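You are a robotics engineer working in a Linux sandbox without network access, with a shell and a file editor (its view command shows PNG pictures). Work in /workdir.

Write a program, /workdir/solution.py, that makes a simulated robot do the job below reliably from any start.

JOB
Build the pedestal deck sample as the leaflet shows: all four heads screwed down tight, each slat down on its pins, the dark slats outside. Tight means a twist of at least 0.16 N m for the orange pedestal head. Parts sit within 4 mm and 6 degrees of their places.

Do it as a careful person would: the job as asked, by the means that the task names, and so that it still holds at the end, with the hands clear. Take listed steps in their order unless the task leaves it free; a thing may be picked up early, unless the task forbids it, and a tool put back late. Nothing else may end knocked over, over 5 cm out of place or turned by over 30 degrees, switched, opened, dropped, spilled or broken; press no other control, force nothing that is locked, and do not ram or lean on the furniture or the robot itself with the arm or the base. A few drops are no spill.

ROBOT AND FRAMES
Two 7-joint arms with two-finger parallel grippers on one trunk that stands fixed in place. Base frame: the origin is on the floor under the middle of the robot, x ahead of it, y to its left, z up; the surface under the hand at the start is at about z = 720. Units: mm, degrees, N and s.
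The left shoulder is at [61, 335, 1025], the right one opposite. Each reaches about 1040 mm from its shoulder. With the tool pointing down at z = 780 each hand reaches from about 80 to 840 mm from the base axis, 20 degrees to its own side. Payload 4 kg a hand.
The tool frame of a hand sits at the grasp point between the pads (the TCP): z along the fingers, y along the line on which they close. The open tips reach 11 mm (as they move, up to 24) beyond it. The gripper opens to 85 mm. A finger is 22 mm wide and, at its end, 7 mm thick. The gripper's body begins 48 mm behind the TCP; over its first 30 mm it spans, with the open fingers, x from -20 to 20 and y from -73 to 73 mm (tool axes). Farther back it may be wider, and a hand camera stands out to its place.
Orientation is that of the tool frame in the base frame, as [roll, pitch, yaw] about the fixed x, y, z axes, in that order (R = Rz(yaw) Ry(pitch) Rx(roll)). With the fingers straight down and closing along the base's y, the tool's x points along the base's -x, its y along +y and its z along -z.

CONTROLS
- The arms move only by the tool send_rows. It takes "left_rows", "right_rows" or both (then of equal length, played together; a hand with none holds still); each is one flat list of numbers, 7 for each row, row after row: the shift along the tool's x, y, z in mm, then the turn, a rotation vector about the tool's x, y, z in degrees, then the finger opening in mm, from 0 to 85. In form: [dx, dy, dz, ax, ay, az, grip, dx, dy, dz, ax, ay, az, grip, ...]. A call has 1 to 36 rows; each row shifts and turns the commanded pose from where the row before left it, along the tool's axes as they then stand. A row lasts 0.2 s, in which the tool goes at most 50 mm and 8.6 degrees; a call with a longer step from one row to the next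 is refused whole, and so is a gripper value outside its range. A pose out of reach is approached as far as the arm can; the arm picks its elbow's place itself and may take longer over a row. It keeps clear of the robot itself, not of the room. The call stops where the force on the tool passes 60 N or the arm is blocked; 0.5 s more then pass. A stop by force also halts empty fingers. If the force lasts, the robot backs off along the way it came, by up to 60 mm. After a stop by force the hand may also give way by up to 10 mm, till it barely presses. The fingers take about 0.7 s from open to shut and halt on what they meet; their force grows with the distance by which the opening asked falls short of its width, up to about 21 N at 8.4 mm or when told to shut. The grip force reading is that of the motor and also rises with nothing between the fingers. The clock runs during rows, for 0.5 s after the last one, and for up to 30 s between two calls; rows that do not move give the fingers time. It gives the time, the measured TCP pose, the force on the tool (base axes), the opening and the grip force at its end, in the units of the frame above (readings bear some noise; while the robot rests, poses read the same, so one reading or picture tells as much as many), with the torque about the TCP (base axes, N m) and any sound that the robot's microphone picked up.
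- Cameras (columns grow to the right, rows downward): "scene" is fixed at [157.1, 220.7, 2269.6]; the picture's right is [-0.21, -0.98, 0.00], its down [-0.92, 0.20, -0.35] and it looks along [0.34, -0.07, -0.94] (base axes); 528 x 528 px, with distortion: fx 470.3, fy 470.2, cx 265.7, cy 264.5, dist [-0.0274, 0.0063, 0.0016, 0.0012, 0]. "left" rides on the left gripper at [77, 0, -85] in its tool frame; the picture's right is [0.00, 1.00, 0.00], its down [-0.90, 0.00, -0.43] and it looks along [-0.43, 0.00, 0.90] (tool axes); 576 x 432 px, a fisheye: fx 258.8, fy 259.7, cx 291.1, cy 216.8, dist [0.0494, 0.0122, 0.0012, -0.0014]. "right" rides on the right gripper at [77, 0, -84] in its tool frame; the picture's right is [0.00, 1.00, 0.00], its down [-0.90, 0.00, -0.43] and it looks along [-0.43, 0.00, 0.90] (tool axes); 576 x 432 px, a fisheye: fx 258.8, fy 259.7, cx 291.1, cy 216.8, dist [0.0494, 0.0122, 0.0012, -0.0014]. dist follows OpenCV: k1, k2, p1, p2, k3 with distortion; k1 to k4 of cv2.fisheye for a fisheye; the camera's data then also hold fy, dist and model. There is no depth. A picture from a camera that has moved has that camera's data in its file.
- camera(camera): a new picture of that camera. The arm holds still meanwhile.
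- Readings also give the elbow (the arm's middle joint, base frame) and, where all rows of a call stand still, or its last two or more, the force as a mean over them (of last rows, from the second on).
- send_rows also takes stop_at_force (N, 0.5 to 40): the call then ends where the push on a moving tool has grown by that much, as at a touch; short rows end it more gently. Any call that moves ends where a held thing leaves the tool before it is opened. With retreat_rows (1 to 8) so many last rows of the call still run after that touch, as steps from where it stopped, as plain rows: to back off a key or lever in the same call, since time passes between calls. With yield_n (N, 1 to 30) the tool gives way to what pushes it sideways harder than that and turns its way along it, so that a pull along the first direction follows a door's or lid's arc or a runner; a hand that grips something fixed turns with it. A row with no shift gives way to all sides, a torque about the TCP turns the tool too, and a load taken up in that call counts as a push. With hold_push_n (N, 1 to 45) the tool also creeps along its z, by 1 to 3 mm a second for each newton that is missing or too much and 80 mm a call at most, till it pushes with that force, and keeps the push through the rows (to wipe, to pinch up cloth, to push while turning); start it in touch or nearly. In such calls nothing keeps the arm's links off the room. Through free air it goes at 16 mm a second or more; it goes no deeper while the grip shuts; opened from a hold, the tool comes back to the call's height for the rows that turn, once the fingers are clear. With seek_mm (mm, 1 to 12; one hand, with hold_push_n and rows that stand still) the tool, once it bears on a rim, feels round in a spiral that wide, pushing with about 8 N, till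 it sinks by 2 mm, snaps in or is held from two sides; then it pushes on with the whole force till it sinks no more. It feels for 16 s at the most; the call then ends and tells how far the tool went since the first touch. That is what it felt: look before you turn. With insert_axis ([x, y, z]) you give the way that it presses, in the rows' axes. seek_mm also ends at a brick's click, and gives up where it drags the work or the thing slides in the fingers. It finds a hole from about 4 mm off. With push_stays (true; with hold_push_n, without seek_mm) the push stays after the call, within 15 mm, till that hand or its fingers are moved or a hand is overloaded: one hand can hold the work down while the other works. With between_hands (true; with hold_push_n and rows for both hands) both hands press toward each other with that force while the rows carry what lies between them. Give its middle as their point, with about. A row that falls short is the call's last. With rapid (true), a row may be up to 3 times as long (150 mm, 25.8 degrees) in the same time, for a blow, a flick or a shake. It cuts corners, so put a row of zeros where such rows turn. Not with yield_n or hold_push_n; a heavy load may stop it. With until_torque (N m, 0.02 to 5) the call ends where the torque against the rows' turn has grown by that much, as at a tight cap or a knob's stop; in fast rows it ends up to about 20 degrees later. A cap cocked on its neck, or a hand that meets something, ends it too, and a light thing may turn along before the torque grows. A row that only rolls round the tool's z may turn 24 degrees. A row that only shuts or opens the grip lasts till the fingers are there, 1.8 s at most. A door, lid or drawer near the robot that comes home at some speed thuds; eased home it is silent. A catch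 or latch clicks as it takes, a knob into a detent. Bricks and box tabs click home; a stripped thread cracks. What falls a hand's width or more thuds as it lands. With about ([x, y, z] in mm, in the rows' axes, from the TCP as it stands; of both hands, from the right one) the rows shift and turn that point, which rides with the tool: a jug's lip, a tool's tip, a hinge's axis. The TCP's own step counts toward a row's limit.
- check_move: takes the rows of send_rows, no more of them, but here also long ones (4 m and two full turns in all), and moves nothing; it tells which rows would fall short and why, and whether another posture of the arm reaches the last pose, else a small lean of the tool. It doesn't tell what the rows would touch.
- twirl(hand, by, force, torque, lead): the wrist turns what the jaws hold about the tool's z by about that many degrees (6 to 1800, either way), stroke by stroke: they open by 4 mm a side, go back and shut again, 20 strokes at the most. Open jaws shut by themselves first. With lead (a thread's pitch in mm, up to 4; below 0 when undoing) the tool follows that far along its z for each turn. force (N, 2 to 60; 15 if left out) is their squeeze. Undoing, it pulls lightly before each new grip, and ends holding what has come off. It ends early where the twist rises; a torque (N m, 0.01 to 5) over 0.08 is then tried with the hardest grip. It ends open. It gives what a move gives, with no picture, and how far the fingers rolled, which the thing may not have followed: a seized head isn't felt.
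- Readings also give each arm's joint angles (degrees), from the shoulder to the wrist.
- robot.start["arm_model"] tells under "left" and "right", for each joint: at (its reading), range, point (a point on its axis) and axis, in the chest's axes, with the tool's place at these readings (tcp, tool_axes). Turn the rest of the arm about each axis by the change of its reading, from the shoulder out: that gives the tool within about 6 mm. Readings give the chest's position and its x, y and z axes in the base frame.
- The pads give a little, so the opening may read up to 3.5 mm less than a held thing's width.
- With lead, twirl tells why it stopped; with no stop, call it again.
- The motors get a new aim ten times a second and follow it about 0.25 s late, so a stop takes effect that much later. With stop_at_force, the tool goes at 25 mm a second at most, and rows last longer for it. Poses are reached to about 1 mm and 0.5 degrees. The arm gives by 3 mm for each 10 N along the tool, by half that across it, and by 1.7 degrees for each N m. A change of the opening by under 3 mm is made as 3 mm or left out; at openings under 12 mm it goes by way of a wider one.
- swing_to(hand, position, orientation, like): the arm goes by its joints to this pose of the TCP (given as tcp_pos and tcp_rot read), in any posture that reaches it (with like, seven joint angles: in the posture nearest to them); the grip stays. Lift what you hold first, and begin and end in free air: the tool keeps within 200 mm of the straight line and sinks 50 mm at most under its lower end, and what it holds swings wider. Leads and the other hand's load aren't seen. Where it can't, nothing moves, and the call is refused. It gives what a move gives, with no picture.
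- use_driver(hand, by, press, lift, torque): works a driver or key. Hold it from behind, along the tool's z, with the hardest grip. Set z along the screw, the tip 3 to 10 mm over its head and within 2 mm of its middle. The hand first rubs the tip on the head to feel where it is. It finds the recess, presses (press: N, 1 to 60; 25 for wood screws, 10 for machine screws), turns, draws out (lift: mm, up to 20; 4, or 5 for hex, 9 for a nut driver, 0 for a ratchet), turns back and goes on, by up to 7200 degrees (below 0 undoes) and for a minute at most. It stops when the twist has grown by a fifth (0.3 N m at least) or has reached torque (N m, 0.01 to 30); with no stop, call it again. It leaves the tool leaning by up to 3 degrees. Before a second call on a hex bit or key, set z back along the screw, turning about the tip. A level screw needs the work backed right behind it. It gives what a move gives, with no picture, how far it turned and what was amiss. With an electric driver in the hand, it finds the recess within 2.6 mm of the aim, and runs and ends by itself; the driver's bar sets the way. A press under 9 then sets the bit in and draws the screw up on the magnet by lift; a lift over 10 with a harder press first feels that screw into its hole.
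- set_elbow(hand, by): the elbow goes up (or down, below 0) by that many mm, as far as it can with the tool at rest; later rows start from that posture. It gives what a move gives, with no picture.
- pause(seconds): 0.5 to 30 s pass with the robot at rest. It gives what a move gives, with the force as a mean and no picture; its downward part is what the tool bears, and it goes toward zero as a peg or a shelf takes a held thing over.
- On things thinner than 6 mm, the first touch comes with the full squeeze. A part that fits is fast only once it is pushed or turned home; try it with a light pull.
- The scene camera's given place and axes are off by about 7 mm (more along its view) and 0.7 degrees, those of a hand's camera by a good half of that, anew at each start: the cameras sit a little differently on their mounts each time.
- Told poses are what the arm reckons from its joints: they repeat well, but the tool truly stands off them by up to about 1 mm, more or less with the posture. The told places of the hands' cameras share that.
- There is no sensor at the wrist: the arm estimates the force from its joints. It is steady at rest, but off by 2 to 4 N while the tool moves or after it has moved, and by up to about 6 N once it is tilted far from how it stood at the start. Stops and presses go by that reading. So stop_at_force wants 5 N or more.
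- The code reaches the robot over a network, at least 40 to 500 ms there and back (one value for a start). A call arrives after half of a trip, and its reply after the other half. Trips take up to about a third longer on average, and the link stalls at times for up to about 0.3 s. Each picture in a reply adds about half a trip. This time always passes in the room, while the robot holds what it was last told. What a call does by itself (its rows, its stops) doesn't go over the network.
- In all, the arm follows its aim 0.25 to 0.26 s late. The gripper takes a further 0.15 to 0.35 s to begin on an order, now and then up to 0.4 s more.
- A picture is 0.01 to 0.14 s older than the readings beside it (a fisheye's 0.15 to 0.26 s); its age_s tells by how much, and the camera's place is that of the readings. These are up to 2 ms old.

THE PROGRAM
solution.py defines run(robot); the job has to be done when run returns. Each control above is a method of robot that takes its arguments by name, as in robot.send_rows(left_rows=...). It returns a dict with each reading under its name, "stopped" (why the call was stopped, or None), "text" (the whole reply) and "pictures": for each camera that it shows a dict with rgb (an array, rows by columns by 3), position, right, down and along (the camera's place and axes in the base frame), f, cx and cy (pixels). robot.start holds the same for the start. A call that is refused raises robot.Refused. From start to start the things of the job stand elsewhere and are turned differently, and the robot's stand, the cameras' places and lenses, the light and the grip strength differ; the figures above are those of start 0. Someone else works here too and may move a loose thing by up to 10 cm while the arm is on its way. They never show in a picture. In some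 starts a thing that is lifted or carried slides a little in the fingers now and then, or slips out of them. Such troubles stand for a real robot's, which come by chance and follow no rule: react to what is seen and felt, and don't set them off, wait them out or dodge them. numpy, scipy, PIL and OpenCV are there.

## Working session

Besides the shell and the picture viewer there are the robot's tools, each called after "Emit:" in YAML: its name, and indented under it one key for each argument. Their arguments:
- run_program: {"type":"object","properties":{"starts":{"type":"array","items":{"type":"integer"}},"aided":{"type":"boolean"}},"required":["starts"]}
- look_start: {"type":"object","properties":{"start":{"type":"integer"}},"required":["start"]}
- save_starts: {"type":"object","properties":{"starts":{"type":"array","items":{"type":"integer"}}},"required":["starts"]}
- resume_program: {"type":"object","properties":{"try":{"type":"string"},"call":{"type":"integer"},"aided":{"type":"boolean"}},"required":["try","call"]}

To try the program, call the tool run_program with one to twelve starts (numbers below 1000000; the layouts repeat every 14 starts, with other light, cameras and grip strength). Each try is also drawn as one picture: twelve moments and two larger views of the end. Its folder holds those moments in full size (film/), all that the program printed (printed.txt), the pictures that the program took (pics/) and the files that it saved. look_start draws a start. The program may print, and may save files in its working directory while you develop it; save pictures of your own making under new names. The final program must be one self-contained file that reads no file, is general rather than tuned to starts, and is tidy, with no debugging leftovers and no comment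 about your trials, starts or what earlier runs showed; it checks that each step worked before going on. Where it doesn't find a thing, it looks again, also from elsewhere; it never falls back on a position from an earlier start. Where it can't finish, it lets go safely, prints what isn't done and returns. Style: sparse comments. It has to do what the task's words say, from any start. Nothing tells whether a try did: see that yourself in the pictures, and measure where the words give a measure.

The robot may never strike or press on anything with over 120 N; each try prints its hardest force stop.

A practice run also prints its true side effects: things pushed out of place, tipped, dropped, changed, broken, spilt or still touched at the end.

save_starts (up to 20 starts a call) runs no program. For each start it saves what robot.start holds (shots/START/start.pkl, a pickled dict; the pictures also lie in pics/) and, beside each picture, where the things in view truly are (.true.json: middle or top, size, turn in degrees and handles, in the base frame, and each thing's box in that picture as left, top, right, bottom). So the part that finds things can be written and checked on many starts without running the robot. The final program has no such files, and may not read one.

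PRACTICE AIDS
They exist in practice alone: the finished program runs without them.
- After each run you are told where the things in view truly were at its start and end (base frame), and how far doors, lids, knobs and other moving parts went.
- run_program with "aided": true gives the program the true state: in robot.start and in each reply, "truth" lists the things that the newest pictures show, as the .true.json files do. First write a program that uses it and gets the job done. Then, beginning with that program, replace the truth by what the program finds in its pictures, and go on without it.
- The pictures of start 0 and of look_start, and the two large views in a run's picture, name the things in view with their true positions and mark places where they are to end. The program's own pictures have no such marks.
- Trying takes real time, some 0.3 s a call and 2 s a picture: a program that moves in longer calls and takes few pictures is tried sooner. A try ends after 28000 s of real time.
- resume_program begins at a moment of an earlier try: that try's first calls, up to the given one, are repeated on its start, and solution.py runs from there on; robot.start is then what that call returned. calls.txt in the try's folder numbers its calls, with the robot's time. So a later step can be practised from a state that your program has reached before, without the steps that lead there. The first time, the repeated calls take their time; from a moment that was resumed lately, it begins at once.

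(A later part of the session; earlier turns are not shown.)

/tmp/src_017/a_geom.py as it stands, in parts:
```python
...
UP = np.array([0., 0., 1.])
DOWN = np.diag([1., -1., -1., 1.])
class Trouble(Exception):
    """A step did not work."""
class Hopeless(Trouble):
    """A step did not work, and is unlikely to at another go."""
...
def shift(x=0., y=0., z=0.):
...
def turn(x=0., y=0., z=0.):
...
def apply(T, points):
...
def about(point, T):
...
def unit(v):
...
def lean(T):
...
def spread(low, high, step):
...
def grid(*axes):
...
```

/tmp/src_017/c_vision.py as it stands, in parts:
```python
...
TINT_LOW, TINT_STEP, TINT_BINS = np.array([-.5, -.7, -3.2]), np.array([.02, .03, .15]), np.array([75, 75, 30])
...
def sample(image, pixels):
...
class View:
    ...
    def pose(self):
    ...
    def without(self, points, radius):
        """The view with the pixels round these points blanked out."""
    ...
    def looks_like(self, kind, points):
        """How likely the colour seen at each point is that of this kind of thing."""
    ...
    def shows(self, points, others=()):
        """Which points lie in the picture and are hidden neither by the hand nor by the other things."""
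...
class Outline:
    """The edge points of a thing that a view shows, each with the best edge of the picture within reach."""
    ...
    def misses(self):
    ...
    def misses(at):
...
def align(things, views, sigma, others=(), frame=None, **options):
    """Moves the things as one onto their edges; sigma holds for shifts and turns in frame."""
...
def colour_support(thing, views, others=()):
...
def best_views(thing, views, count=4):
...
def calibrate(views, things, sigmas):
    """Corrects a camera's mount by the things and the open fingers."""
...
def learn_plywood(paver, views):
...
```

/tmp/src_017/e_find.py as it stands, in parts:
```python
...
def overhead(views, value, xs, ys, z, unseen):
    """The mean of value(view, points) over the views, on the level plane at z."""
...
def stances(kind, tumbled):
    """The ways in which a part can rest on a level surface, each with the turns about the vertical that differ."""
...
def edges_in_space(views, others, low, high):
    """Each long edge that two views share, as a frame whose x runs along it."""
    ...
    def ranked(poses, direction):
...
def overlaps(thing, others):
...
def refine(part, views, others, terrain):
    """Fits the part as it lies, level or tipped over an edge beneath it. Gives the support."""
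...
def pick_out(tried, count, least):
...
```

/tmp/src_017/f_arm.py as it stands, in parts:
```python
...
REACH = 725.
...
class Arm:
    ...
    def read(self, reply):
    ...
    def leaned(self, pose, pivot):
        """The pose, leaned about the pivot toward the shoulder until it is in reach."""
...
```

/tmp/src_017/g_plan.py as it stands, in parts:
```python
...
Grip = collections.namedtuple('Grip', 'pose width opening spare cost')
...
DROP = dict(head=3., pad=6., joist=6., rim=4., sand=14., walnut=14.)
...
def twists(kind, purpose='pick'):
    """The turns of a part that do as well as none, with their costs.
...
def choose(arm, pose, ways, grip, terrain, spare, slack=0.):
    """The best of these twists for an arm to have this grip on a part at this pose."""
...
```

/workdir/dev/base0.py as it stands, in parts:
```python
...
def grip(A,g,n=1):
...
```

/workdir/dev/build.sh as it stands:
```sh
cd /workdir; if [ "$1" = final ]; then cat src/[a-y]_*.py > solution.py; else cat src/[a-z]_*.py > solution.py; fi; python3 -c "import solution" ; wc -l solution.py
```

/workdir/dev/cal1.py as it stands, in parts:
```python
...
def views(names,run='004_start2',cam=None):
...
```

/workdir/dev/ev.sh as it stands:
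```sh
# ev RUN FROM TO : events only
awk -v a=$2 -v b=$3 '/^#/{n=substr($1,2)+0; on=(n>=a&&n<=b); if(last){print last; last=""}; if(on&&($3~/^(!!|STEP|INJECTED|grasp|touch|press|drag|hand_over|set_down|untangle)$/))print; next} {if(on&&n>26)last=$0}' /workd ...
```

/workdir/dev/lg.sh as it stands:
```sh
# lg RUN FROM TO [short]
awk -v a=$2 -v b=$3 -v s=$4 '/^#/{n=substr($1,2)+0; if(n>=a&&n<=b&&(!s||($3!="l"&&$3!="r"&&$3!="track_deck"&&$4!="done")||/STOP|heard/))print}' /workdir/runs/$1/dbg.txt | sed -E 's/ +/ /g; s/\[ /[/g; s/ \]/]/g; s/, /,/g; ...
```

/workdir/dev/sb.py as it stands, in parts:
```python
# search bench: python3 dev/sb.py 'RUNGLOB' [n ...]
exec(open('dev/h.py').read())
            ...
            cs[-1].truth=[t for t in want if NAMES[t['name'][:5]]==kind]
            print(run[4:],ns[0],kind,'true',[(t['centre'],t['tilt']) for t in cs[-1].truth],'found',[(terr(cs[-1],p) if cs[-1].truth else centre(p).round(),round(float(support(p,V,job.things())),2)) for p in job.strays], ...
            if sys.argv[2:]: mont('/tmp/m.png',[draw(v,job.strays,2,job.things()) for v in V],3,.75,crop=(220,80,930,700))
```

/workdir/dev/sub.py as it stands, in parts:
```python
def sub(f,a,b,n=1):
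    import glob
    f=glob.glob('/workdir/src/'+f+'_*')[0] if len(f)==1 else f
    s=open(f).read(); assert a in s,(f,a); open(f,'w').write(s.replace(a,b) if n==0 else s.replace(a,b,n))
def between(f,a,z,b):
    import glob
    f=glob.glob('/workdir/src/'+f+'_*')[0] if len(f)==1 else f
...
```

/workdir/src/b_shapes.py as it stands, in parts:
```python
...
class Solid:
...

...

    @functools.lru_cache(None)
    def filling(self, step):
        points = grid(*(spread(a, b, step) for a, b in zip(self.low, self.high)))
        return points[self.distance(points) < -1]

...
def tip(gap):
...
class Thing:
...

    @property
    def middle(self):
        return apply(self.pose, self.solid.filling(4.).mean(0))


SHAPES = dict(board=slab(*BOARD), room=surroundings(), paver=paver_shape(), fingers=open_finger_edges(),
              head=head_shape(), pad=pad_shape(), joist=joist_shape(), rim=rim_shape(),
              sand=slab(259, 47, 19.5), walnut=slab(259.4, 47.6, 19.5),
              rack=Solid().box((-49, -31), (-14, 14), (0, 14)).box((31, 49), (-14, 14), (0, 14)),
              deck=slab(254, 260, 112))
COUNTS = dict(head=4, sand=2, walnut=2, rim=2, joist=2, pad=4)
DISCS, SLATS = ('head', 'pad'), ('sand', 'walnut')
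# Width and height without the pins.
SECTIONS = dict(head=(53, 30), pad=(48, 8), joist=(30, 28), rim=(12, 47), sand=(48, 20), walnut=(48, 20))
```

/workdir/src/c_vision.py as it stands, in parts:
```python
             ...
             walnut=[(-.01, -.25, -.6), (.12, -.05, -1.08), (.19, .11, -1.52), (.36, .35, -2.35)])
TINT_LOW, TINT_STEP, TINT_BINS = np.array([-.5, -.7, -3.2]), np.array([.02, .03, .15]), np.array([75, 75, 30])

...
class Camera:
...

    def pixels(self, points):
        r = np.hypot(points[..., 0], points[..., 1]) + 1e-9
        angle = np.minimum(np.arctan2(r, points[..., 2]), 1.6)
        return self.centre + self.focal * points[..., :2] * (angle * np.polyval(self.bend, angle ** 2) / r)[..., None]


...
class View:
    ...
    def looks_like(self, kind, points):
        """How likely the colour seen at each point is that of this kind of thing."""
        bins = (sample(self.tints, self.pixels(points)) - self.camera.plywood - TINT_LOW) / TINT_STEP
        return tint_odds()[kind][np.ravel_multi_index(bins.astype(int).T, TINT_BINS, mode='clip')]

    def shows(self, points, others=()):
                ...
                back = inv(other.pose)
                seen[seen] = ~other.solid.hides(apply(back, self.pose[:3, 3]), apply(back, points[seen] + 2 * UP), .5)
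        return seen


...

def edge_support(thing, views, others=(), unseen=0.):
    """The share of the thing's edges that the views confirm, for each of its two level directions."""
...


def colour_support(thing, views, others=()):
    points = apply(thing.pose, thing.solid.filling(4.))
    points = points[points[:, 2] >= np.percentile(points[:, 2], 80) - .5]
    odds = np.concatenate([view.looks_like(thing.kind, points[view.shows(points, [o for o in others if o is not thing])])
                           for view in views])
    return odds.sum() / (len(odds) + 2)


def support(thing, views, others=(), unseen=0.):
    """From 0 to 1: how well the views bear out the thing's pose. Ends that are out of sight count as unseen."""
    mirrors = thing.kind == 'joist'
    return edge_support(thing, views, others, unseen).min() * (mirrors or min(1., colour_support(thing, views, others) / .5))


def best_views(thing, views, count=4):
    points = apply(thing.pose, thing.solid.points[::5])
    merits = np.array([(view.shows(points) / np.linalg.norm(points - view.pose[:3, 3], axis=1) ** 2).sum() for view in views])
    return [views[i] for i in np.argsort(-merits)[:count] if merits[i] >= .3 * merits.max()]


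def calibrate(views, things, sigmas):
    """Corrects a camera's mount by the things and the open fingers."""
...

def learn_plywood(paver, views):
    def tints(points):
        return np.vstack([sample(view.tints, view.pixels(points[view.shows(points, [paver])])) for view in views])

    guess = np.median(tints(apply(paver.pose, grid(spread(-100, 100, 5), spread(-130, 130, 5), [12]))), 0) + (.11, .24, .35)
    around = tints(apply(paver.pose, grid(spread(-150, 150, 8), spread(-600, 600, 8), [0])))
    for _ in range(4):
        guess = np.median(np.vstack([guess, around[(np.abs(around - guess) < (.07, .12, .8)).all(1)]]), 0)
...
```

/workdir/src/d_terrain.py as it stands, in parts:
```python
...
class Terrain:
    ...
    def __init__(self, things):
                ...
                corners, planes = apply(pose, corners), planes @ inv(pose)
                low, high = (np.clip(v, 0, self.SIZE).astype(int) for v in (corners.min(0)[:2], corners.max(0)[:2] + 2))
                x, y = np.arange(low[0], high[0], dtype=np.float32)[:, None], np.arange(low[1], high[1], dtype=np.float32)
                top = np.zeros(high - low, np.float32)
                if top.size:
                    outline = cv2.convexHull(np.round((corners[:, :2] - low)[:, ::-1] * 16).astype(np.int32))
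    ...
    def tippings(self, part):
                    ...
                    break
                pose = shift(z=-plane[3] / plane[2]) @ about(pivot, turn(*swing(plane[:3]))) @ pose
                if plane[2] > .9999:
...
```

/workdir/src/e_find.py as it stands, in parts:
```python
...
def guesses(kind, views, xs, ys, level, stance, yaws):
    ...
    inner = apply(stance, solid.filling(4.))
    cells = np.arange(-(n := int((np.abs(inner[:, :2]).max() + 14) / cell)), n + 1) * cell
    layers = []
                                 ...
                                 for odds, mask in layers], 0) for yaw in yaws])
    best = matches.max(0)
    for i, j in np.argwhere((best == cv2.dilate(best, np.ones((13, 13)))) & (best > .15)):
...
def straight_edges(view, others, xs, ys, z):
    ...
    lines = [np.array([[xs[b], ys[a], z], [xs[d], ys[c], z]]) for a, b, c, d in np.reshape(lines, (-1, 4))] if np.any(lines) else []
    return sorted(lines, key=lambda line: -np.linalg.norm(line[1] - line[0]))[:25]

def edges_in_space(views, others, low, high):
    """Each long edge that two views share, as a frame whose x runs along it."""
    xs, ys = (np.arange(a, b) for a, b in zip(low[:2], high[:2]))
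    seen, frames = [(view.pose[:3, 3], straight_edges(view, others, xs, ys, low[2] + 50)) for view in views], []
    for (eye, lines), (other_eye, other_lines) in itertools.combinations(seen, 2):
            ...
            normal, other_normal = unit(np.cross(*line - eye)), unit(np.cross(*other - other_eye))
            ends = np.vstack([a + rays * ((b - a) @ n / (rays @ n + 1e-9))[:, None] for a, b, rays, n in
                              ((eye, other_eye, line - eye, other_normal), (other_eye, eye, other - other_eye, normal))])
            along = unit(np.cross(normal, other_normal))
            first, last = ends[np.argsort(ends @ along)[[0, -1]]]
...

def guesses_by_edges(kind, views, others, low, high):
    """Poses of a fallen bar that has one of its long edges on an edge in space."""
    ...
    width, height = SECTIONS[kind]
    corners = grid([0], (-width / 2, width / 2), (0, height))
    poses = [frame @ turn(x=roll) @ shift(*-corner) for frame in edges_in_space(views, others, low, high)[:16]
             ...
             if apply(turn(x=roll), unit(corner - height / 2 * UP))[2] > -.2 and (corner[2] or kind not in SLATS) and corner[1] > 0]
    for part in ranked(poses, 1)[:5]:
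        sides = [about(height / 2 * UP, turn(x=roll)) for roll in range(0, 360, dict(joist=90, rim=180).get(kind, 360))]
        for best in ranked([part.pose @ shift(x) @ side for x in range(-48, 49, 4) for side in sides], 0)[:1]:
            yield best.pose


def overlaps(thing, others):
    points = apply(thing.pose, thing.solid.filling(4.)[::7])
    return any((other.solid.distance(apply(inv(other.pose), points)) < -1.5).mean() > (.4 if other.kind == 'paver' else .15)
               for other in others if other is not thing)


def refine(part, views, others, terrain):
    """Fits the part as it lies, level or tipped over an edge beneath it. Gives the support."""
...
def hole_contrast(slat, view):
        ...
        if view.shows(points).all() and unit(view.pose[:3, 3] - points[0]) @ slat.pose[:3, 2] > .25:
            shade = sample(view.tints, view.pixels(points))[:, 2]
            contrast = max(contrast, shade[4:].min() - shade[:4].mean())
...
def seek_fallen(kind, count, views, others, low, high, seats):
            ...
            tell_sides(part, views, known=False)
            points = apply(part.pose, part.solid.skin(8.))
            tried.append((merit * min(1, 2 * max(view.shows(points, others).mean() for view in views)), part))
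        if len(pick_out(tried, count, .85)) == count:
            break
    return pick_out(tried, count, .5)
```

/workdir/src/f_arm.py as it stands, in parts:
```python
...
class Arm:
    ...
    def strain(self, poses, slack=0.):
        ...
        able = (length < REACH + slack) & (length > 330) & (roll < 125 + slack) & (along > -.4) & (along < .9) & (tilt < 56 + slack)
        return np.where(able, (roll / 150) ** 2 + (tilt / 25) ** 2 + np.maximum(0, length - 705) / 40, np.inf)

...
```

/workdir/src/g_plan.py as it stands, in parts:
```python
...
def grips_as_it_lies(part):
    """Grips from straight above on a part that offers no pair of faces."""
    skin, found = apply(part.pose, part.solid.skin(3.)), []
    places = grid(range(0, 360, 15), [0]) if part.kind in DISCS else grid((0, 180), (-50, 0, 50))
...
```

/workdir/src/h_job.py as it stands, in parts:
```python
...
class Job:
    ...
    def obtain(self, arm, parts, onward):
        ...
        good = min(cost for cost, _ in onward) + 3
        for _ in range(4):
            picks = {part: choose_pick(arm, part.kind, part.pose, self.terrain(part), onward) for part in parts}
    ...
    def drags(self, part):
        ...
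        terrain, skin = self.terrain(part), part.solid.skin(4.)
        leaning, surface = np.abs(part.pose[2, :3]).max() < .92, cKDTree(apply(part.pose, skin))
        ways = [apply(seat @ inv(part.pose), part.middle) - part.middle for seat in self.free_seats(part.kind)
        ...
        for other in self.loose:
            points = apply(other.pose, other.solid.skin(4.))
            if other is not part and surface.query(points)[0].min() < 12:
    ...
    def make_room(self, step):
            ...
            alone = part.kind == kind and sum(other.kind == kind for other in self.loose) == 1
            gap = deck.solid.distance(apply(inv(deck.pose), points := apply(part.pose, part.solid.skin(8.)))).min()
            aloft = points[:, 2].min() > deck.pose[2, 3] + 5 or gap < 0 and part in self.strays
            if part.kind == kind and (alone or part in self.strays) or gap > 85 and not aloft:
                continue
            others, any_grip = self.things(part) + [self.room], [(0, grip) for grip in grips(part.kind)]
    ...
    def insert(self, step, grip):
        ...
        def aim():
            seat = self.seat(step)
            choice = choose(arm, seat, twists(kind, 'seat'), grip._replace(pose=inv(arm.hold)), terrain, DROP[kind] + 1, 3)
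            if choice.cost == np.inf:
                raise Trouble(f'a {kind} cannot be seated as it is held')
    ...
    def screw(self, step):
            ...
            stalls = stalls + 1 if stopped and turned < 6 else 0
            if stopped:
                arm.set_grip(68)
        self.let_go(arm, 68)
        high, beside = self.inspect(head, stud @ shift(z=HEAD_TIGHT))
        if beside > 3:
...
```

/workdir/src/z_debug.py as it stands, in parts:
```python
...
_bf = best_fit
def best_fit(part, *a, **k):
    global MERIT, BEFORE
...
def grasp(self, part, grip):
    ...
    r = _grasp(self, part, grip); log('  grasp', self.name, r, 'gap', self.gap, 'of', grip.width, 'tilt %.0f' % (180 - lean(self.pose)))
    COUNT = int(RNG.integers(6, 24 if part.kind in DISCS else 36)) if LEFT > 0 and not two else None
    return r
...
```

```bash
cd /workdir; for f in runs/01[3-7]*/dbg.txt; do awk -v f=$f '/ grasp /{g=substr($2,2); inj=0} /INJECTED/{inj=1} /left the fingers/{if(!inj){split(f,a,"/"); printf "%s %s %s %d; ", a[2], $4, $6, substr($2,2)-g}}' $f; done; echo; sh dev/ev.sh 017_start64 120 200; sh dev/ev.sh 017_start45 360 450; sh dev/lg.sh 017_start64 136 166 s
```

```text
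013_start0 travel sand 1111; 015_start43 travel sand 3; 015_start43 travel sand 3; 015_start43 travel sand 4; 015_start46 pick sand 2; 015_start48 travel sand 4; 016_start55 travel rim 4; 016_start63 travel head 4; 017_start0 travel pad 4; 017_start12 travel pad 4; 017_start12 travel rim 4; 017_start43 travel pad 4; 017_start45 travel joist 3; 017_start45 travel joist 3; 017_start46 pick sand 2; 017_start48 travel joist 4; 017_start63 travel sand 3; 017_start64 travel head 4; 
#129 STEP ('head',-52.0,85.0)
#134 grasp left True gap 53.6 of 53 tilt 22
#136 !! travel a head left the fingers
 head at [669.2 -215. 733.8] yaw 3.1 lean 178.0 | err [-0.8 -1. -23.2] yaw 0.0 tilt 0
#148 grasp right True gap 54.0 of 53 tilt 49
#155 set_down done
#161 grasp left True gap 53.6 of 53 tilt 50
#164 !! measure_hold a head does not sit in the fingers as it did
 head at [594.9 -144.8 756.3] yaw 116.8 lean 179.2 | err [-0.1 0.2 -0.7] yaw 0.0 tilt 180
#180 grasp right True gap 53.6 of 53 tilt 50
#187 set_down done
#193 grasp left True gap 53.2 of 53 tilt 50
#200 set_down done
#365 STEP ('joist',0,-85.0)
#370 grasp left True gap 30.0 of 30 tilt 7
#372 !! travel a joist left the fingers
 joist at [670.9 -73.4 739.1] yaw -0.4 lean 179.9 | err [-0.1 -0.4 -10.9] yaw -0.4 tilt 0
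#384 grasp right True gap 30.0 of 30 tilt 1
#390 grasp left True gap 28.0 of 28 tilt 49
#392 hand_over done
#394 !! measure_hold a joist does not sit in the fingers as it did
 joist at [598.3 -110.9 745.7] yaw 59.8 lean 90.0 | err [0.3 -0.9 -0.3] yaw -4.2 tilt 90
#409 grasp left True gap 28.0 of 28 tilt 1
#416 set_down done
#422 grasp right True gap 28.0 of 28 tilt 1
#424 !! travel a joist left the fingers
 joist at [647.6 -27.4 745.4] yaw -178.8 lean 91.1 | err [-1.4 0.6 -0.6] yaw 4.2 tilt 90
#435 grasp right True gap 28.0 of 28 tilt 1
#441 grasp left True gap 30.0 of 30 tilt 45
#443 hand_over done
#136 t389 !! travel a head left the fingers
#142 t402 still_there merit 0.82 moved [-0.3 -0. 0.1] [0.3 0.1 -0.1]; joist at [672.9 -2.5 749.7] yaw -0.0 lean 0.2 | err [-0.1 -0.5 -0.3] yaw -0.0 tilt 0
#142 t402 still_there merit 0.83 moved [-0.5 0.1 -0.2] [0. -0. -0.2]; joist at [672.7 -70.4 749.6] yaw -0.1 lean 0.0 | err [-0.3 -0.4 -0.4] yaw -0.1 tilt 0
#142 t402 still_there merit 0.64 moved [-0.7 0.1 -0.1] [0. 0.1 0.]; pad at [792.8 -223.1 734.1] yaw 0.0 lean 0.1 | err [-0.2 -0.1 -0.9] yaw 0.0 tilt 0
#142 t402 still_there merit 0.75 moved [-1. 0.2 -0.1] [0. 0. 0.]; pad at [762.6 -152.1 734.5] yaw 0.0 lean 0.0 | err [-0.4 -0.1 -0.5] yaw 0.0 tilt 0
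#142 t402 take_stock 
#145 t414 still_there merit 0.94 moved [0.5 -0.8 0.1] [-0. -0.3 0.]; head at [669.8 -215.7 733.8] yaw -161.9 lean 178.2 | err [-0.2 -1.7 -23.2] yaw 0.0 tilt 0
#147 t419 still_there merit 0.84 moved [-0. 0.5 0.1] [0.1 -0.5 0.]; head at [670. -215.2 734.] yaw -161.9 lean 178.4 | err [0. -1.2 -23.] yaw 0.0 tilt 0
#148 t422 grasp right True gap 54.0 of 53 tilt 49
#151 t429 measure_hold merit 0.68 moved [0.4 -0.9 -0.8] [0. 4.8 -0.]; head at [588.4 -136.7 788.] yaw -57.1 lean 83.3 | err [-10.6 19.3 2.] yaw 0.0 tilt 91
#153 t434 r 4 to [598.3 -150.9 764.6] err [-0.4 0.2 3.1] 0.3 gap 54.0 F [-1.6,-0.3,2.5] j [2 62 77 -45] t -0.11 STOP row 4 force
#158 t446 still_there merit 0.54 moved [2.1 1.4 0.8] [-0.6 -2.4 0.]; head at [591.6 -133.9 757.3] yaw 117.0 lean 90.4 | err [-11.4 19.1 -0.7] yaw 0.0 tilt 90
#160 t451 still_there merit 0.29 moved [0. 0. 0.] [-0. -0. 0.]; head at [591.6 -133.9 757.3] yaw 117.0 lean 90.4 | err [-11.4 19.1 -0.7] yaw 0.0 tilt 90
#161 t454 grasp left True gap 53.6 of 53 tilt 50
#164 t461 !! measure_hold a head does not sit in the fingers as it did
#166 t467 l 18 to [585.3 -150.4 751.7] err [0.2 -0.2 23.6] 0.5 gap 53.6 F [-1.0,1.9,-0.1] j [21 46 64 80] t 0.06 STOP row 10 force
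```

```bash
cd /workdir; export OMP_NUM_THREADS=1 OPENBLAS_NUM_THREADS=1; cat > /tmp/e.py <<'EOF'
exec(open('dev/sub.py').read())
between('c',"def edge_support(","def colour_support(",'''def edge_hits(thing, views, others):
    """How well each edge point in sight is confirmed, and how much it tells of each of the thing's axes."""
    outlines = [Outline(thing, view, others, 2.5) for view in views]
    hits = np.concatenate([np.clip((o.strength - 2) / 8, 0, 1) * np.exp(-(o.misses() / 1.4) ** 4) for o in outlines])
    return hits, np.vstack([o.across for o in outlines]) ** 2


def edge_support(thing, views, others=(), unseen=0.):
    """The share of the thing's edges that the views confirm, for each of its two level directions."""
    hits, weights = edge_hits(thing, views, others)
    return np.delete((hits @ weights + [unseen, 0, 0]) / (weights.sum(0) + 1), np.abs(thing.pose[2, :3]).argmax())


''')
sub('e','''def guesses_by_edges(''','''def other_sides(kind):
    """The turns that leave a part filling about the same space."""
    rolls = range(0, 360, dict(joist=90, rim=180, head=180).get(kind, 360))
    return [about(SECTIONS[kind][1] / 2 * UP, turn(x=roll)) for roll in rolls]


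def guesses_by_edges(''')
sub('e','''        sides = [about(height / 2 * UP, turn(x=roll)) for roll in range(0, 360, dict(joist=90, rim=180).get(kind, 360))]
        for best in ranked([part.pose @ shift(x) @ side for x in range(-48, 49, 4) for side in sides], 0)[:1]:
''','''        starts = [part.pose @ shift(x) @ side for x in range(-48, 49, 4) for side in other_sides(kind)]
        for best in ranked(starts, 0)[:1]:
''')
sub('e','''def best_fit(''','''def tell_top(part, views, others):
    """Turns the part onto the side that its pins or notches bear out, and sinks none of them into the ground."""
    def evidence(trial):
        align([trial], views, (2, 2, 2, 3, 3, 3), others, shift(*trial.middle), reaches=(5, 3, 2))
        hits, weights = edge_hits(trial, views, others)
        points = apply(trial.pose, trial.solid.skin(3.))
        sunk = any(o.solid.distance(apply(inv(o.pose), points)).min() < -4 for o in others if o.kind not in COUNTS)
        return not sunk, (hits - .4) @ weights.sum(1)

    if len(sides := other_sides(part.kind)) > 1:
        part.pose = max((Thing(part.kind, part.pose @ side) for side in sides), key=evidence).pose


def best_fit(''')
sub('e','''            break
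    return pick_out(tried, count, .5)
''','''            break
    found = pick_out(tried, count, .5)
    for part in found:
        tell_top(part, best_views(part, views), others)
    return found
''')
sub('dev/sb.py',"'%.0fs'%","[round(float(lean(p.pose))) for p in job.strays],'%.0fs'%")
EOF
python3 /tmp/e.py; sh dev/build.sh; ls runs/*/cases.pkl | wc -l; (timeout 560 python3 dev/sb.py '017_start*' > /tmp/s1.txt 2>&1 & timeout 560 python3 dev/sb.py '016_start*' > /tmp/s2.txt 2>&1; wait); cat /tmp/s1.txt /tmp/s2.txt | sed -E 's/array//; s/ +/ /g; s/\.0,/,/g; s/\.0\]/]/g; s/start//' | cut -c1-170
```

```text
1961 solution.py
49
12 276 pad true [([643, -249, 735], 0)] found [(([ 0.5, -0.9, -0.4, 0. , 0. , 0. ]), 0.92)] [0] 1s
12 356 pad true [([570, -213, 735], 0)] found [(([-1.5, -1.4, 0.5, 0. , 0. , 0. ]), 0.91)] [0] 1s
12 410 rim true [([676, 653, 749], 54)] found [(([ 0.8, -1.1, 0.4, -0.2, 52. , 54. ]), 0.89)] [52] 12s
12 421 rim true [([677, 653, 748], 58)] found [(([-0.1, -1.8, 1. , -0.2, 54.8, 58. ]), 0.89)] [55] 11s
12 432 rim true [([677, 653, 748], 58)] found [(([-0.2, -1.6, 1.1, -0.2, 54.9, 58. ]), 0.92)] [55] 11s
12 443 rim true [([676, 652, 748], 58)] found [(([ 0.6, -0.9, 1.1, -0.2, 55. , 58. ]), 0.89)] [55] 10s
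12 454 rim true [([676, 653, 748], 58)] found [(([ 0.5, -1.9, 0.7, -0.2, 55.3, 58. ]), 0.86)] [55] 12s
12 465 rim true [([676, 653, 748], 58)] found [(([-0.2, -1.8, 0.6, -0.2, 55.4, 58. ]), 0.91)] [55] 11s
12 476 rim true [([675, 653, 748], 58)] found [(([ 0.9, -2. , 0.5, -0.2, 55.5, 58. ]), 0.88)] [55] 11s
12 487 rim true [([675, 653, 748], 58)] found [(([ 0.8, -1.9, 0.1, -0.2, 55.6, 58. ]), 0.87)] [56] 11s
12 498 rim true [([675, 653, 748], 58)] found [(([ 0.6, -2. , 0.6, -0.2, 55.5, 58. ]), 0.9)] [55] 11s
12 509 rim true [([675, 652, 748], 59)] found [(([ 0.4, -1.1, 0.6, -0.3, 55.9, 59. ]), 0.91)] [56] 11s
12 520 rim true [([675, 652, 748], 59)] found [(([ 0.3, -0.9, 0.7, -0.2, 56. , 59. ]), 0.9)] [56] 11s
12 531 rim true [([675, 652, 748], 59)] found [(([ 0.2, -1.3, -0.1, -0.3, 55.9, 59. ]), 0.89)] [56] 10s
12 542 rim true [([674, 652, 747], 59)] found [(([ 0.7, -1.1, 1.2, -0.2, 56.1, 59. ]), 0.87)] [56] 11s
12 553 rim true [([674, 652, 747], 59)] found [(([ 0.4, -1.1, 1.4, -0.2, 56.1, 59. ]), 0.91)] [56] 11s
12 564 rim true [([674, 652, 747], 59)] found [(([ 0.4, -1. , 1.2, -0.2, 56.2, 59. ]), 0.86)] [56] 11s
13 349 pad true [([565, -191, 735], 0)] found [(([-0.4, -0.8, -1.4, 0. , 0. , 0. ]), 0.9)] [0] 1s
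13 503 walnut true [([686, 490, 741], 0)] found [(([-0.1, -1.1, -2. , 0. , 0.1, 0. ]), 0.86)] [0] 7s
13 523 walnut true [([686, 490, 741], 0)] found [(([-0.2, -0.4, -1.8, -0.1, 0. , 0. ]), 0.86)] [0] 7s
43 338 pad true [([710, -271, 735], 0)] found [(([-0.1, 1. , 0.4, 0. , 5.8, 0. ]), 0.72)] [6] 2s
45 272 pad true [([559, -232, 735], 0)] found [(([ 0.3, 0.1, -0.2, 0. , 0. , 0. ]), 0.9)] [0] 1s
45 374 joist true [([671, -73, 750], 0)] found [(([-0.2, -0.4, -0.5, -0.4, 0.2, 0. ]), 0.83)] [0] 20s
45 400 joist true [([598, -110, 746], 90)] found [(([ 0.3, -0.8, -0.5, -4.2, 90.5, 90. ]), 0.79)] [91] 20s
45 426 joist true [([649, -28, 746], 90)] found [(([-1.4, 0.6, -0.7, 4.2, 91.1, 90. ]), 0.84)] [91] 19s
45 552 walnut true [([684, 492, 741], 0)] found [(([ 0.4, -0.5, -1. , -0.6, 0. , 0. ]), 0.87)] [0] 7s
46 30 head true [([742, -172, 757], 0)] found [(([ 0.2, 0. , -0.6, 0. , 0.5, 0. ]), 0.88)] [0] 2s
46 470 sand true [([674, 616, 741], 0)] found [(([-0.1, -0.6, -1. , 0.1, 0. , 0. ]), 0.88)] [0] 6s
48 359 joist true [([673, -8, 750], 0)] found [(([ 0. , -0.1, -1.1, -0.5, 0.7, 0. ]), 0.88)] [1] 8s
63 436 sand true [([675, 457, 741], 0)] found [(([-0.9, -0.6, -0.4, -0.1, 0.1, 0. ]), 0.92)] [0] 7s
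64 138 head true [([670, -214, 757], 0)] found [(([-0.5, -0.4, -0.9, 0. , 1.1, 0. ]), 0.83)] [1] 4s
64 170 head true [([595, -145, 757], 180)] found [(([ -0.1, 0.3, -0.6, 0. , 179.3, 180. ]), 0.88)] [179] 5s
66 469 walnut true [([687, 489, 741], 0)] found [(([ 0.5, -0.9, -0.6, 0.3, 0.1, 0. ]), 0.92)] [0] 7s
67 498 walnut true [([685, 489, 741], 0)] found [(([-0.8, 0.9, -1.9, -0.4, 0.1, 0. ]), 0.89)] [0] 7s
52 38 head true [([620, 63, 785], 45)] found [(([-0.4, 0.3, -1.3, 0. , 44.8, 45. ]), 0.89)] [45] 4s
52 68 pad true [([632, 66, 764], 48)] found [(([ 0.3, -0.2, -0.3, 0. , 48.4, 48. ]), 0.76)] [48] 5s
52 77 pad true [([632, 66, 764], 48)] found [(([ 0.3, -0.2, 0.2, 0. , 48.6, 48. ]), 0.89)] [49] 3s
52 105 walnut true [([701, 213, 768], 44)] found [(([ 0.2, -0.7, -0.8, -0. , 43.2, 44. ]), 0.95)] [43] 6s
52 134 head true [([686, 36, 768], 36)] found [(([ 0.5, 0.4, -0.7, 0. , 35. , 36. ]), 0.87)] [35] 6s
52 164 head true [([606, 24, 767], 98)] found [(([ 0.1, -0.5, -0.4, 0. , 97.5, 98. ]), 0.9)] [97] 3s
52 194 pad true [([629, 66, 764], 47)] found [(([ 0.3, -0.5, -0.9, 0. , 47.4, 47. ]), 0.8)] [47] 4s
53 37 pad true [([621, 69, 764], 48)] found [(([ 0.5, -0. , -0.6, 0. , 47.6, 48. ]), 0.9)] [48] 3s
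53 67 pad true [([657, 74, 765], 48)] found [] [] 5s
53 96 rim true [([664, 230, 787], 11)] found [(([ 0.1, 0.2, -0.2, 0.2, 11. , 11. ]), 0.9)] [11] 13s
53 113 rim true [([555, -337, 754], 0)] found [(([ 0.5, 0.1, 0.1, -0.5, 0.3, 0. ]), 0.85)] [0] 15s
53 151 head true [([701, 200, 770], 0)] found [(([-0.1, 0.6, -0.2, 0. , 0.3, 0. ]), 0.89)] [0] 2s
53 151 rim true [] found [] [] 22s
53 179 rim true [] found [] [] 25s
53 179 joist true [([688, 242, 788], 12)] found [(([-0.7, -0.1, -1. , 1.1, 12.2, 12. ]), 0.86)] [12] 16s
53 208 head true [([606, 28, 767], 98)] found [(([ 0. , 0.3, -0.6, 0. , 98.5, 98. ]), 0.93)] [99] 12s
53 208 rim true [] found [] [] 24s
54 37 joist true [] found [(([834., -13., 749.]), 0.82)] [4] 22s
54 37 pad true [([588, 31, 742], 162)] found [(([ 1.5, -1.5, -0.2, 0. , 18.2, 162. ]), 0.92)] [18] 1s
54 66 walnut true [([661, 405, 755], 11)] found [(([ 0.8, 0.3, -1. , -0.3, 11. , 11. ]), 0.91)] [11] 6s
54 66 joist true [] found [] [] 24s
54 95 head true [([631, 62, 785], 45)] found [(([ 0.6, -0.9, 0.3, 0. , 44.6, 45. ]), 0.92)] [45] 3s
54 95 joist true [] found [(([834., -13., 750.]), 0.83)] [4] 22s
54 129 head true [([673, 12, 752], 137)] found [(([ 0.8, 0.3, -0.5, 0. , 136.6, 137. ]), 0.94)] [137] 3s
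54 129 joist true [] found [(([843., -13., 748.]), 0.73)] [4] 19s
54 172 head true [([597, 74, 781], 47)] found [(([ 1.4, -1. , -0.4, 0. , 47. , 47. ]), 0.97)] [47] 3s
54 172 joist true [] found [(([843., -14., 749.]), 0.83)] [4] 21s
54 201 joist true [([843, -13, 749], 4)] found [(([ 0.4, -0.5, -0.7, 0.3, 4.2, 4. ]), 0.78)] [4] 19s
54 201 pad true [([711, 118, 763], 135)] found [(([ 0.2, 0.1, -0.4, 0. , 44.6, 135. ]), 0.73)] [45] 4s
55 37 rim true [([604, 213, 759], 86)] found [(([-0.8, -0.4, 2.2, 0.2, 78.4, 86. ]), 0.85)] [78] 19s
55 73 rim true [([714, -144, 754], 0)] found [(([-0.9, 1. , -0.8, -0.4, 2.1, 0. ]), 0.86)] [2] 17s
55 100 rim true [([700, -112, 754], 0)] found [(([-0.5, -0.3, -1.7, 0.1, 0.2, 0. ]), 0.59)] [0] 24s
55 130 head true [([627, 24, 767], 98)] found [(([-0.4, -0.4, -0.7, 0. , 97.7, 98. ]), 0.8)] [98] 12s
55 171 joist true [([733, 150, 779], 12)] found [(([-1. , -0. , -0.3, 1. , 12.2, 12. ]), 0.8)] [12] 18s
55 207 joist true [([734, 151, 778], 12)] found [(([ 0.2, 0.1, -0.3, 1. , 11.7, 12. ]), 0.74)] [12] 17s
55 207 pad true [([626, 67, 764], 48)] found [] [] 6s
56 37 head true [([610, 24, 768], 99)] found [(([-0.3, 0.9, -1.2, 0. , 99.2, 99. ]), 0.93)] [99] 4s
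56 78 rim true [([697, 96, 764], 90)] found [(([-0.6, 0.1, 0.8, -0.2, 88.7, 90. ]), 0.86)] [89] 18s
56 115 rim true [([557, -221, 754], 0)] found [(([-0.3, 0.6, 0. , 0.3, 0.3, 0. ]), 0.82)] [0] 18s
56 146 rim true [([668, 393, 759], 89)] found [(([ 0.1, -0.2, 2.2, -0.5, 79.8, 89. ]), 0.85)] [80] 17s
56 183 rim true [([556, -221, 754], 0)] found [(([-0. , -0.1, 0.2, 0.2, 0.5, 0. ]), 0.84)] [0] 16s
58 37 joist true [([668, 281, 796], 0)] found [(([-0.6, 0.3, -1.2, 0.2, 0. , 0. ]), 0.85)] [0] 6s
58 78 joist true [([651, -4, 746], 90)] found [(([-0.7, -0.9, -0.8, -2.9, 88.3, 90. ]), 0.86)] [88] 14s
58 99 joist true [([701, -4, 746], 90)] found [(([ 0.2, 0.3, -1.4, -80.1, 92.3, 90. ]), 0.78)] [92] 18s
```

```bash
cd /workdir; awk 'length>120{print FILENAME":"FNR": "$0}' src/[a-h]*.py; python3 -m pyflakes --version 2>&1 | head -1; cat src/[a-h]*.py > /tmp/f.py; python3 - <<'EOF'
import re,collections,ast
s=open('/tmp/f.py').read(); t=ast.parse(s); w=collections.Counter(re.findall(r'[A-Za-z_]\w*',s))
for n in ast.walk(t):
    if isinstance(n,(ast.FunctionDef,ast.ClassDef)):
        if w[n.name]<2: print('unused',n.name)
        if isinstance(n,ast.FunctionDef):
            names=collections.Counter(x.id for x in ast.walk(n) if isinstance(x,ast.Name) and isinstance(x.ctx,ast.Load))
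            for x in ast.walk(n):
                if isinstance(x,ast.Name) and isinstance(x.ctx,ast.Store) and not names[x.id] and x.id!='_': print('unused local',n.name,x.id)
            for a in n.args.args:
                if not names[a.arg] and a.arg!='self': print('unused arg',n.name,a.arg)
loads=collections.Counter(x.attr for x in ast.walk(t) if isinstance(x,ast.Attribute) and isinstance(x.ctx,ast.Load))
print({x.attr for x in ast.walk(t) if isinstance(x,ast.Attribute) and isinstance(x.ctx,ast.Store) and not loads[x.attr]})
print([k for k,v in w.items() if k.isupper() and v<2])
EOF
```

```text
src/c_vision.py:182:     odds = np.concatenate([view.looks_like(thing.kind, points[view.shows(points, [o for o in others if o is not thing])])
src/c_vision.py:190:     return edge_support(thing, views, others, unseen).min() * (mirrors or min(1., colour_support(thing, views, others) / .5))
src/c_vision.py:195:     merits = np.array([(view.shows(points) / np.linalg.norm(points - view.pose[:3, 3], axis=1) ** 2).sum() for view in views])
src/c_vision.py:221:     guess = np.median(tints(apply(paver.pose, grid(spread(-100, 100, 5), spread(-130, 130, 5), [12]))), 0) + (.11, .24, .35)
src/d_terrain.py:15:                 x, y = np.arange(low[0], high[0], dtype=np.float32)[:, None], np.arange(low[1], high[1], dtype=np.float32)
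src/d_terrain.py:49:                 plane = planes[(-(planes[:, :3] @ bias + planes[:, 3]) / planes[:, 2]).argmin()] if len(planes) else None
src/e_find.py:22:     dark = overhead(views, lambda v, at: np.median(v.tints[..., 2]) - sample(v.tints, v.pixels(at))[:, 2], xs, ys, z + 18, 0)
src/e_find.py:73:         inside = (solid.distance(apply(inv(stance), grid(cells, cells, [z]))) < 0).astype(np.float32).reshape(len(cells), -1)
src/e_find.py:77:     matches = np.array([np.mean([cv2.filter2D(odds, -1, cv2.warpAffine(mask, cv2.getRotationMatrix2D((n, n), float(yaw), 1),
src/e_find.py:89:         view = view.without(apply(thing.pose, np.vstack([outline.points + k * outline.tangents for k in (-2, 0, 2)])), 2)
src/e_find.py:93:     lines = [np.array([[xs[b], ys[a], z], [xs[d], ys[c], z]]) for a, b, c, d in np.reshape(lines, (-1, 4))] if np.any(lines) else []
src/e_find.py:105:                               ((eye, other_eye, line - eye, other_normal), (other_eye, eye, other - other_eye, normal))])
src/e_find.py:133:              if apply(turn(x=roll), unit(corner - height / 2 * UP))[2] > -.2 and (corner[2] or kind not in SLATS) and corner[1] > 0]
src/e_find.py:142:     return any((other.solid.distance(apply(inv(other.pose), points)) < -1.5).mean() > (.4 if other.kind == 'paver' else .15)
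src/e_find.py:234:     found = [guess for level in levels for way in stances(kind, fallen) for guess in guesses(kind, views, xs, ys, level, *way)]
src/f_arm.py:81:         roll, tilt = np.abs(np.degrees(np.arctan2(aside, ahead))), np.degrees(np.arccos(np.clip(-poses[:, 2, 2], -1, 1)))
src/f_arm.py:82:         able = (length < REACH + slack) & (length > 330) & (roll < 125 + slack) & (along > -.4) & (along < .9) & (tilt < 56 + slack)
src/f_arm.py:113:             raise (Hopeless if stopped else Trouble)(f'the {self.name} arm did not get there ({stopped or "out of reach"})')
src/g_plan.py:18:     return [Grip(place @ DOWN @ turn(y=tilt) @ shift(aside, 0, depth - tip(width)), width, width + play, spare, cost + extra)
src/h_job.py:442:             choice = choose(arm, seat, twists(kind, 'seat'), grip._replace(pose=inv(arm.hold)), terrain, DROP[kind] + 1, 3)
src/h_job.py:485:         tools = np.array([arm.leaned(shift(*point) @ turn(z=yaw) @ DOWN @ shift(z=-tip(opening)), point) for yaw in yaws])
python3.13: No module named pyflakes
unused run
set()
['TCP', 'INTER_LINEAR', 'BORDER_REPLICATE', 'MORPH_ELLIPSE', 'BORDER_CONSTANT']
```

```bash
cd /workdir; export OMP_NUM_THREADS=1 OPENBLAS_NUM_THREADS=1; cat > /tmp/e.py <<'EOF'
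exec(open('dev/sub.py').read())
between('c',"def colour_support(","def calibrate(",'''def colour_support(thing, views, others=()):
    points, others = apply(thing.pose, thing.solid.filling(4.)), [other for other in others if other is not thing]
    points = points[points[:, 2] >= np.percentile(points[:, 2], 80) - .5]
    odds = np.concatenate([view.looks_like(thing.kind, points[view.shows(points, others)]) for view in views])
    return odds.sum() / (len(odds) + 2)


def support(thing, views, others=(), unseen=0.):
    """From 0 to 1: how well the views bear out the thing's pose. Ends that are out of sight count as unseen."""
    mirrors = thing.kind == 'joist'
    colour = 1. if mirrors else min(1., 2 * colour_support(thing, views, others))
    return colour * edge_support(thing, views, others, unseen).min()


def best_views(thing, views, count=4):
    points = apply(thing.pose, thing.solid.points[::5])
    merits = np.array([view.shows(points) @ np.linalg.norm(points - view.eye, axis=1) ** -2 for view in views])
    return [views[i] for i in np.argsort(-merits)[:count] if merits[i] >= .3 * merits.max()]


''')
sub('c','''    def pixels(self, points):
        return self.camera.pixels(apply(inv(self.pose), points))
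''','''    @property
    def eye(self):
        return self.pose[:3, 3]

    def pixels(self, points):
        return self.camera.pixels(apply(inv(self.pose), points))

    def tint(self, points):
        return sample(self.tints, self.pixels(points))

    def darkness(self, points):
        return np.median(self.tints[..., 2]) - self.tint(points)[:, 2]
''')
sub('c',"(sample(self.tints, self.pixels(points)) - self.camera.plywood","(self.tint(points) - self.camera.plywood")
sub('c',"apply(back, self.pose[:3, 3])","apply(back, self.eye)")
sub('c',"view.pose[:3, 3]","view.eye",0); sub('e',"view.pose[:3, 3]","view.eye",0)
between('c',"def learn_plywood(","    for _ in range(4):",'''def learn_plywood(paver, views):
    def tints(x, y, z, step):
        points = apply(paver.pose, grid(spread(-x, x, step), spread(-y, y, step), [z]))
        return np.vstack([view.tint(points[view.shows(points, [paver])]) for view in views])

    guess, around = np.median(tints(100, 130, 12, 5), 0) - CONCRETE, tints(150, 600, 0, 8)
''')
sub('c',"TINT_LOW, TINT_STEP, TINT_BINS =","CONCRETE = (-.11, -.24, -.35)\nTINT_LOW, TINT_STEP, TINT_BINS =")
between('d',"                low, high = (np.clip(v, 0","                if top.size:","""                low, high = np.clip([corners.min(0)[:2], corners.max(0)[:2] + 2], 0, self.SIZE).astype(int)
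                x, y = np.ix_(*(np.arange(a, b, dtype=np.float32) for a, b in zip(low, high)))
                top = np.zeros(high - low, np.float32)
""")
between('d',"                plane = planes[(-(","                pose = shift(z=-plane","""                if not len(planes):
                    break
                plane = planes[((planes[:, :3] @ bias + planes[:, 3]) / planes[:, 2]).argmax()]
""")
sub('e',"lambda v, at: np.median(v.tints[..., 2]) - sample(v.tints, v.pixels(at))[:, 2]","View.darkness")
sub('e',"sample(view.tints, view.pixels(points))[:, 2]","view.tint(points)[:, 2]")
between('e',"    cells = np.arange(-(n :=","    best = matches.max(0)",'''    n = int((np.abs(inner[:, :2]).max() + 14) / cell)
    cells, matches = np.arange(-n, n + 1) * cell, np.zeros((len(yaws), len(xs), len(ys)), np.float32)
    heights = np.percentile(inner[:, 2], [95] if kind == 'joist' else [5, 95])
    for z in heights:
        inside = solid.distance(apply(inv(stance), grid(cells, cells, [z]))) < 0
        inside = inside.astype(np.float32).reshape(len(cells), -1)
        around = cv2.dilate(inside, cv2.getStructuringElement(cv2.MORPH_ELLIPSE, (9, 9))) - inside
        mask = (inside / inside.sum() - .7 * around / around.sum()) / len(heights)
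        odds = overhead(views, lambda view, at: view.looks_like(kind, at), xs, ys, level + z, .3)
        for match, yaw in zip(matches, yaws):
            turned = cv2.warpAffine(mask, cv2.getRotationMatrix2D((n, n), float(yaw), 1), mask.shape)
            match += cv2.filter2D(odds, -1, turned, borderType=cv2.BORDER_CONSTANT)
''')
sub('e','''        view = view.without(apply(thing.pose, np.vstack([outline.points + k * outline.tangents for k in (-2, 0, 2)])), 2)
''','''        known = np.vstack([outline.points + k * outline.tangents for k in (-2, 0, 2)])
        view = view.without(apply(thing.pose, known), 2)
''')
between('e',"    lines = [np.array([[xs[b]","    return sorted(lines","""    if lines is None:
        return []
    lines = [np.array([[xs[b], ys[a], z], [xs[d], ys[c], z]]) for a, b, c, d in lines.reshape(-1, 4)]
""")
between('e',"    xs, ys = (np.arange(a, b) for a, b in zip(low[:2], high[:2]))\n    seen, frames","    seen, frames",'''    def cut(eye, points, origin, normal):
        rays = points - eye
        return eye + rays * ((origin - eye) @ normal / (rays @ normal + 1e-9))[:, None]

    xs, ys = (np.arange(a, b) for a, b in zip(low[:2], high[:2]))
''')
between('e',"            ends = np.vstack([a + rays","            along = unit(np.cross(normal","            ends = np.vstack([cut(eye, line, other_eye, other_normal), cut(other_eye, other, eye, normal)])\n")
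between('e',"    corners = grid([0], (-width / 2","    for part in ranked(poses, 1)",'''    corners = grid([0], [width / 2], [height] if kind in SLATS else [0, height])
    ways = [turn(x=roll) @ shift(*-corner) for corner in corners for roll in range(0, 360, 20)
            if apply(turn(x=roll), unit(corner - height / 2 * UP))[2] > -.2]
    poses = [frame @ way for frame in edges_in_space(views, others, low, high)[:16] for way in ways]
''')
between('e',"def overlaps(","def refine(",'''def overlaps(thing, others):
    points = apply(thing.pose, thing.solid.filling(4.)[::7])
    return any((other.distance(points) < -1.5).mean() > (.4 if other.kind == 'paver' else .15)
               for other in others if other is not thing)


''')
sub('b','''        return apply(self.pose, self.solid.filling(4.).mean(0))
''','''        return apply(self.pose, self.solid.filling(4.).mean(0))

    def skin(self, step):
        return apply(self.pose, self.solid.skin(step))

    def distance(self, points):
        return self.solid.distance(apply(inv(self.pose), points))
''')
sub('e','''        points = apply(trial.pose, trial.solid.skin(3.))
        sunk = any(o.solid.distance(apply(inv(o.pose), points)).min() < -4 for o in others if o.kind not in COUNTS)
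''','''        sunk = any(other.distance(trial.skin(3.)).min() < -4 for other in others if other.kind not in COUNTS)
''')
sub('e','''            points = apply(part.pose, part.solid.skin(8.))
            tried.append((merit * min(1, 2 * max(view.shows(points, others).mean() for view in views)), part))
''','''            in_sight = max(view.shows(part.skin(8.), others).mean() for view in views)
            tried.append((merit * min(1, 2 * in_sight), part))
''')
sub('e',"for way in stances(kind, fallen) for guess in","for way in stances(kind, fallen)\n             for guess in")
between('f',"        roll, tilt = np.abs(np.degrees","        return np.where(able","""        roll, tilt = np.degrees([np.abs(np.arctan2(aside, ahead)), np.arccos(np.clip(-poses[:, 2, 2], -1, 1))])
        able = (length < REACH + slack) & (length > 330) & (along > -.4) & (along < .9)
        able &= (roll < 125 + slack) & (tilt < 56 + slack)
""")
sub('f',"""            raise (Hopeless if stopped else Trouble)(f'the {self.name} arm did not get there ({stopped or "out of reach"})')
""","""            if stopped:
                raise Hopeless(f'the {self.name} arm was stopped ({stopped})')
            raise Trouble(f'the {self.name} arm fell short')
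""")
between('g',"    return [Grip(place @ DOWN","\n\n@functools","""    tools = [place @ DOWN @ turn(y=tilt) @ shift(aside, 0, depth - tip(width)) for tilt in tilts]
    return [Grip(tool, width, width + play, spare, cost + more) for tool in tools for play, more in ((16, 0), (7, .8))]
""")
sub('g',"apply(part.pose, part.solid.skin(3.))","part.skin(3.)")
sub('h',"""            seat = self.seat(step)
            choice = choose(arm, seat, twists(kind, 'seat'), grip._replace(pose=inv(arm.hold)), terrain, DROP[kind] + 1, 3)
""","""            seat, held = self.seat(step), grip._replace(pose=inv(arm.hold))
            choice = choose(arm, seat, twists(kind, 'seat'), held, terrain, DROP[kind] + 1, 3)
""")
sub('h',"""        tools = np.array([arm.leaned(shift(*point) @ turn(z=yaw) @ DOWN @ shift(z=-tip(opening)), point) for yaw in yaws])
""","""        over = shift(*point + tip(opening) * UP)
        tools = np.array([arm.leaned(over @ turn(z=yaw) @ DOWN, point) for yaw in yaws])
""")
sub('h',"""            gap = deck.solid.distance(apply(inv(deck.pose), points := apply(part.pose, part.solid.skin(8.)))).min()
            aloft = points[:, 2].min() > deck.pose[2, 3] + 5 or gap < 0 and part in self.strays
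            if part.kind == kind and (alone or part in self.strays) or gap > 85 and not aloft:
""","""            gap, stray = deck.distance(part.skin(8.)).min(), part in self.strays
            aloft = part.skin(8.)[:, 2].min() > deck.pose[2, 3] + 5 or (gap < 0 and stray)
            if (part.kind == kind and (alone or stray)) or (gap > 85 and not aloft):
""")
sub('h',"cKDTree(apply(part.pose, skin))","cKDTree(part.skin(4.))")
sub('h',"points = apply(other.pose, other.solid.skin(4.))","points = other.skin(4.)")
sub('z',"int(RNG.integers(6, 24 if part.kind in DISCS else 36))","int(RNG.integers(5, 15))")
EOF
python3 /tmp/e.py; sh dev/build.sh; awk 'length>120{print FILENAME":"FNR": "$0}' src/[a-h]*.py; (timeout 400 python3 dev/sb.py '016_start6[23]' > /tmp/s1.txt 2>&1 & (NEW=1 timeout 300 python3 dev/rp.py 017_start65 > /tmp/r1.txt 2>&1; python3 dev/mock.py 1 13 > /tmp/m1.txt 2>&1); wait); cat /tmp/s1.txt | sed -E 's/array//; s/ +/ /g; s/\.0,/,/g; s/\.0\]/]/g; s/start//' | cut -c1-170; tail -3 /tmp/r1.txt | cut -c1-200; cut -d'|' -f2 /tmp/m1.txt; diff <(sed -n 1,200p /tmp/r1.txt) <(sed -n 1,200p runs/017_start65/dbg.txt) | head -6 | cut -c1-200
```

```text
1990 solution.py
62 37 joist true [([740, 219, 773], 85)] found [(([ 0.8, -1.1, -1. , 67.5, 86.6, 85. ]), 0.82)] [87] 17s
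63 37 joist true [([642, 190, 771], 29)] found [] [] 21s
63 74 rim true [([673, 394, 759], 88)] found [(([ 0.6, -0.3, 0.6, -0.3, 86.1, 88. ]), 0.8)] [86] 20s
63 74 joist true [] found [] [] 21s
63 111 rim true [([657, -53, 754], 0)] found [(([ 0.1, -0.8, -0.4, 0.4, 0.2, 0. ]), 0.76)] [0] 16s
63 111 joist true [] found [] [] 15s
63 137 head true [([594, -97, 757], 0)] found [(([-0.1, -0.6, -0.7, 0. , 0.5, 0. ]), 0.89)] [1] 2s
63 137 joist true [] found [] [] 18s
63 166 head true [([616, 21, 767], 97)] found [(([-0.5, 0.8, -0.7, 0. , 97.2, 97. ]), 0.9)] [97] 3s
63 166 joist true [([642, 190, 771], 30)] found [(([-0.5, 0.9, -0.6, 0.4, 30.2, 30. ]), 0.84)] [30] 17s
#464 t1172     r 2 to [ 300.1 -370.1 1015. ] err [ 0.2  0.3 -0.1] 0.2 gap 64.0 F [-1.9, -1.0, -0.9] j [ 33 120  68   2] t 0.04
The deck sample is built.
END clock 1171.7 cpu 25
 clock 999 pics 86 reach 727 roll 112 cpu 16
 clock 945 pics 83 reach 727 roll 100 cpu 10
```

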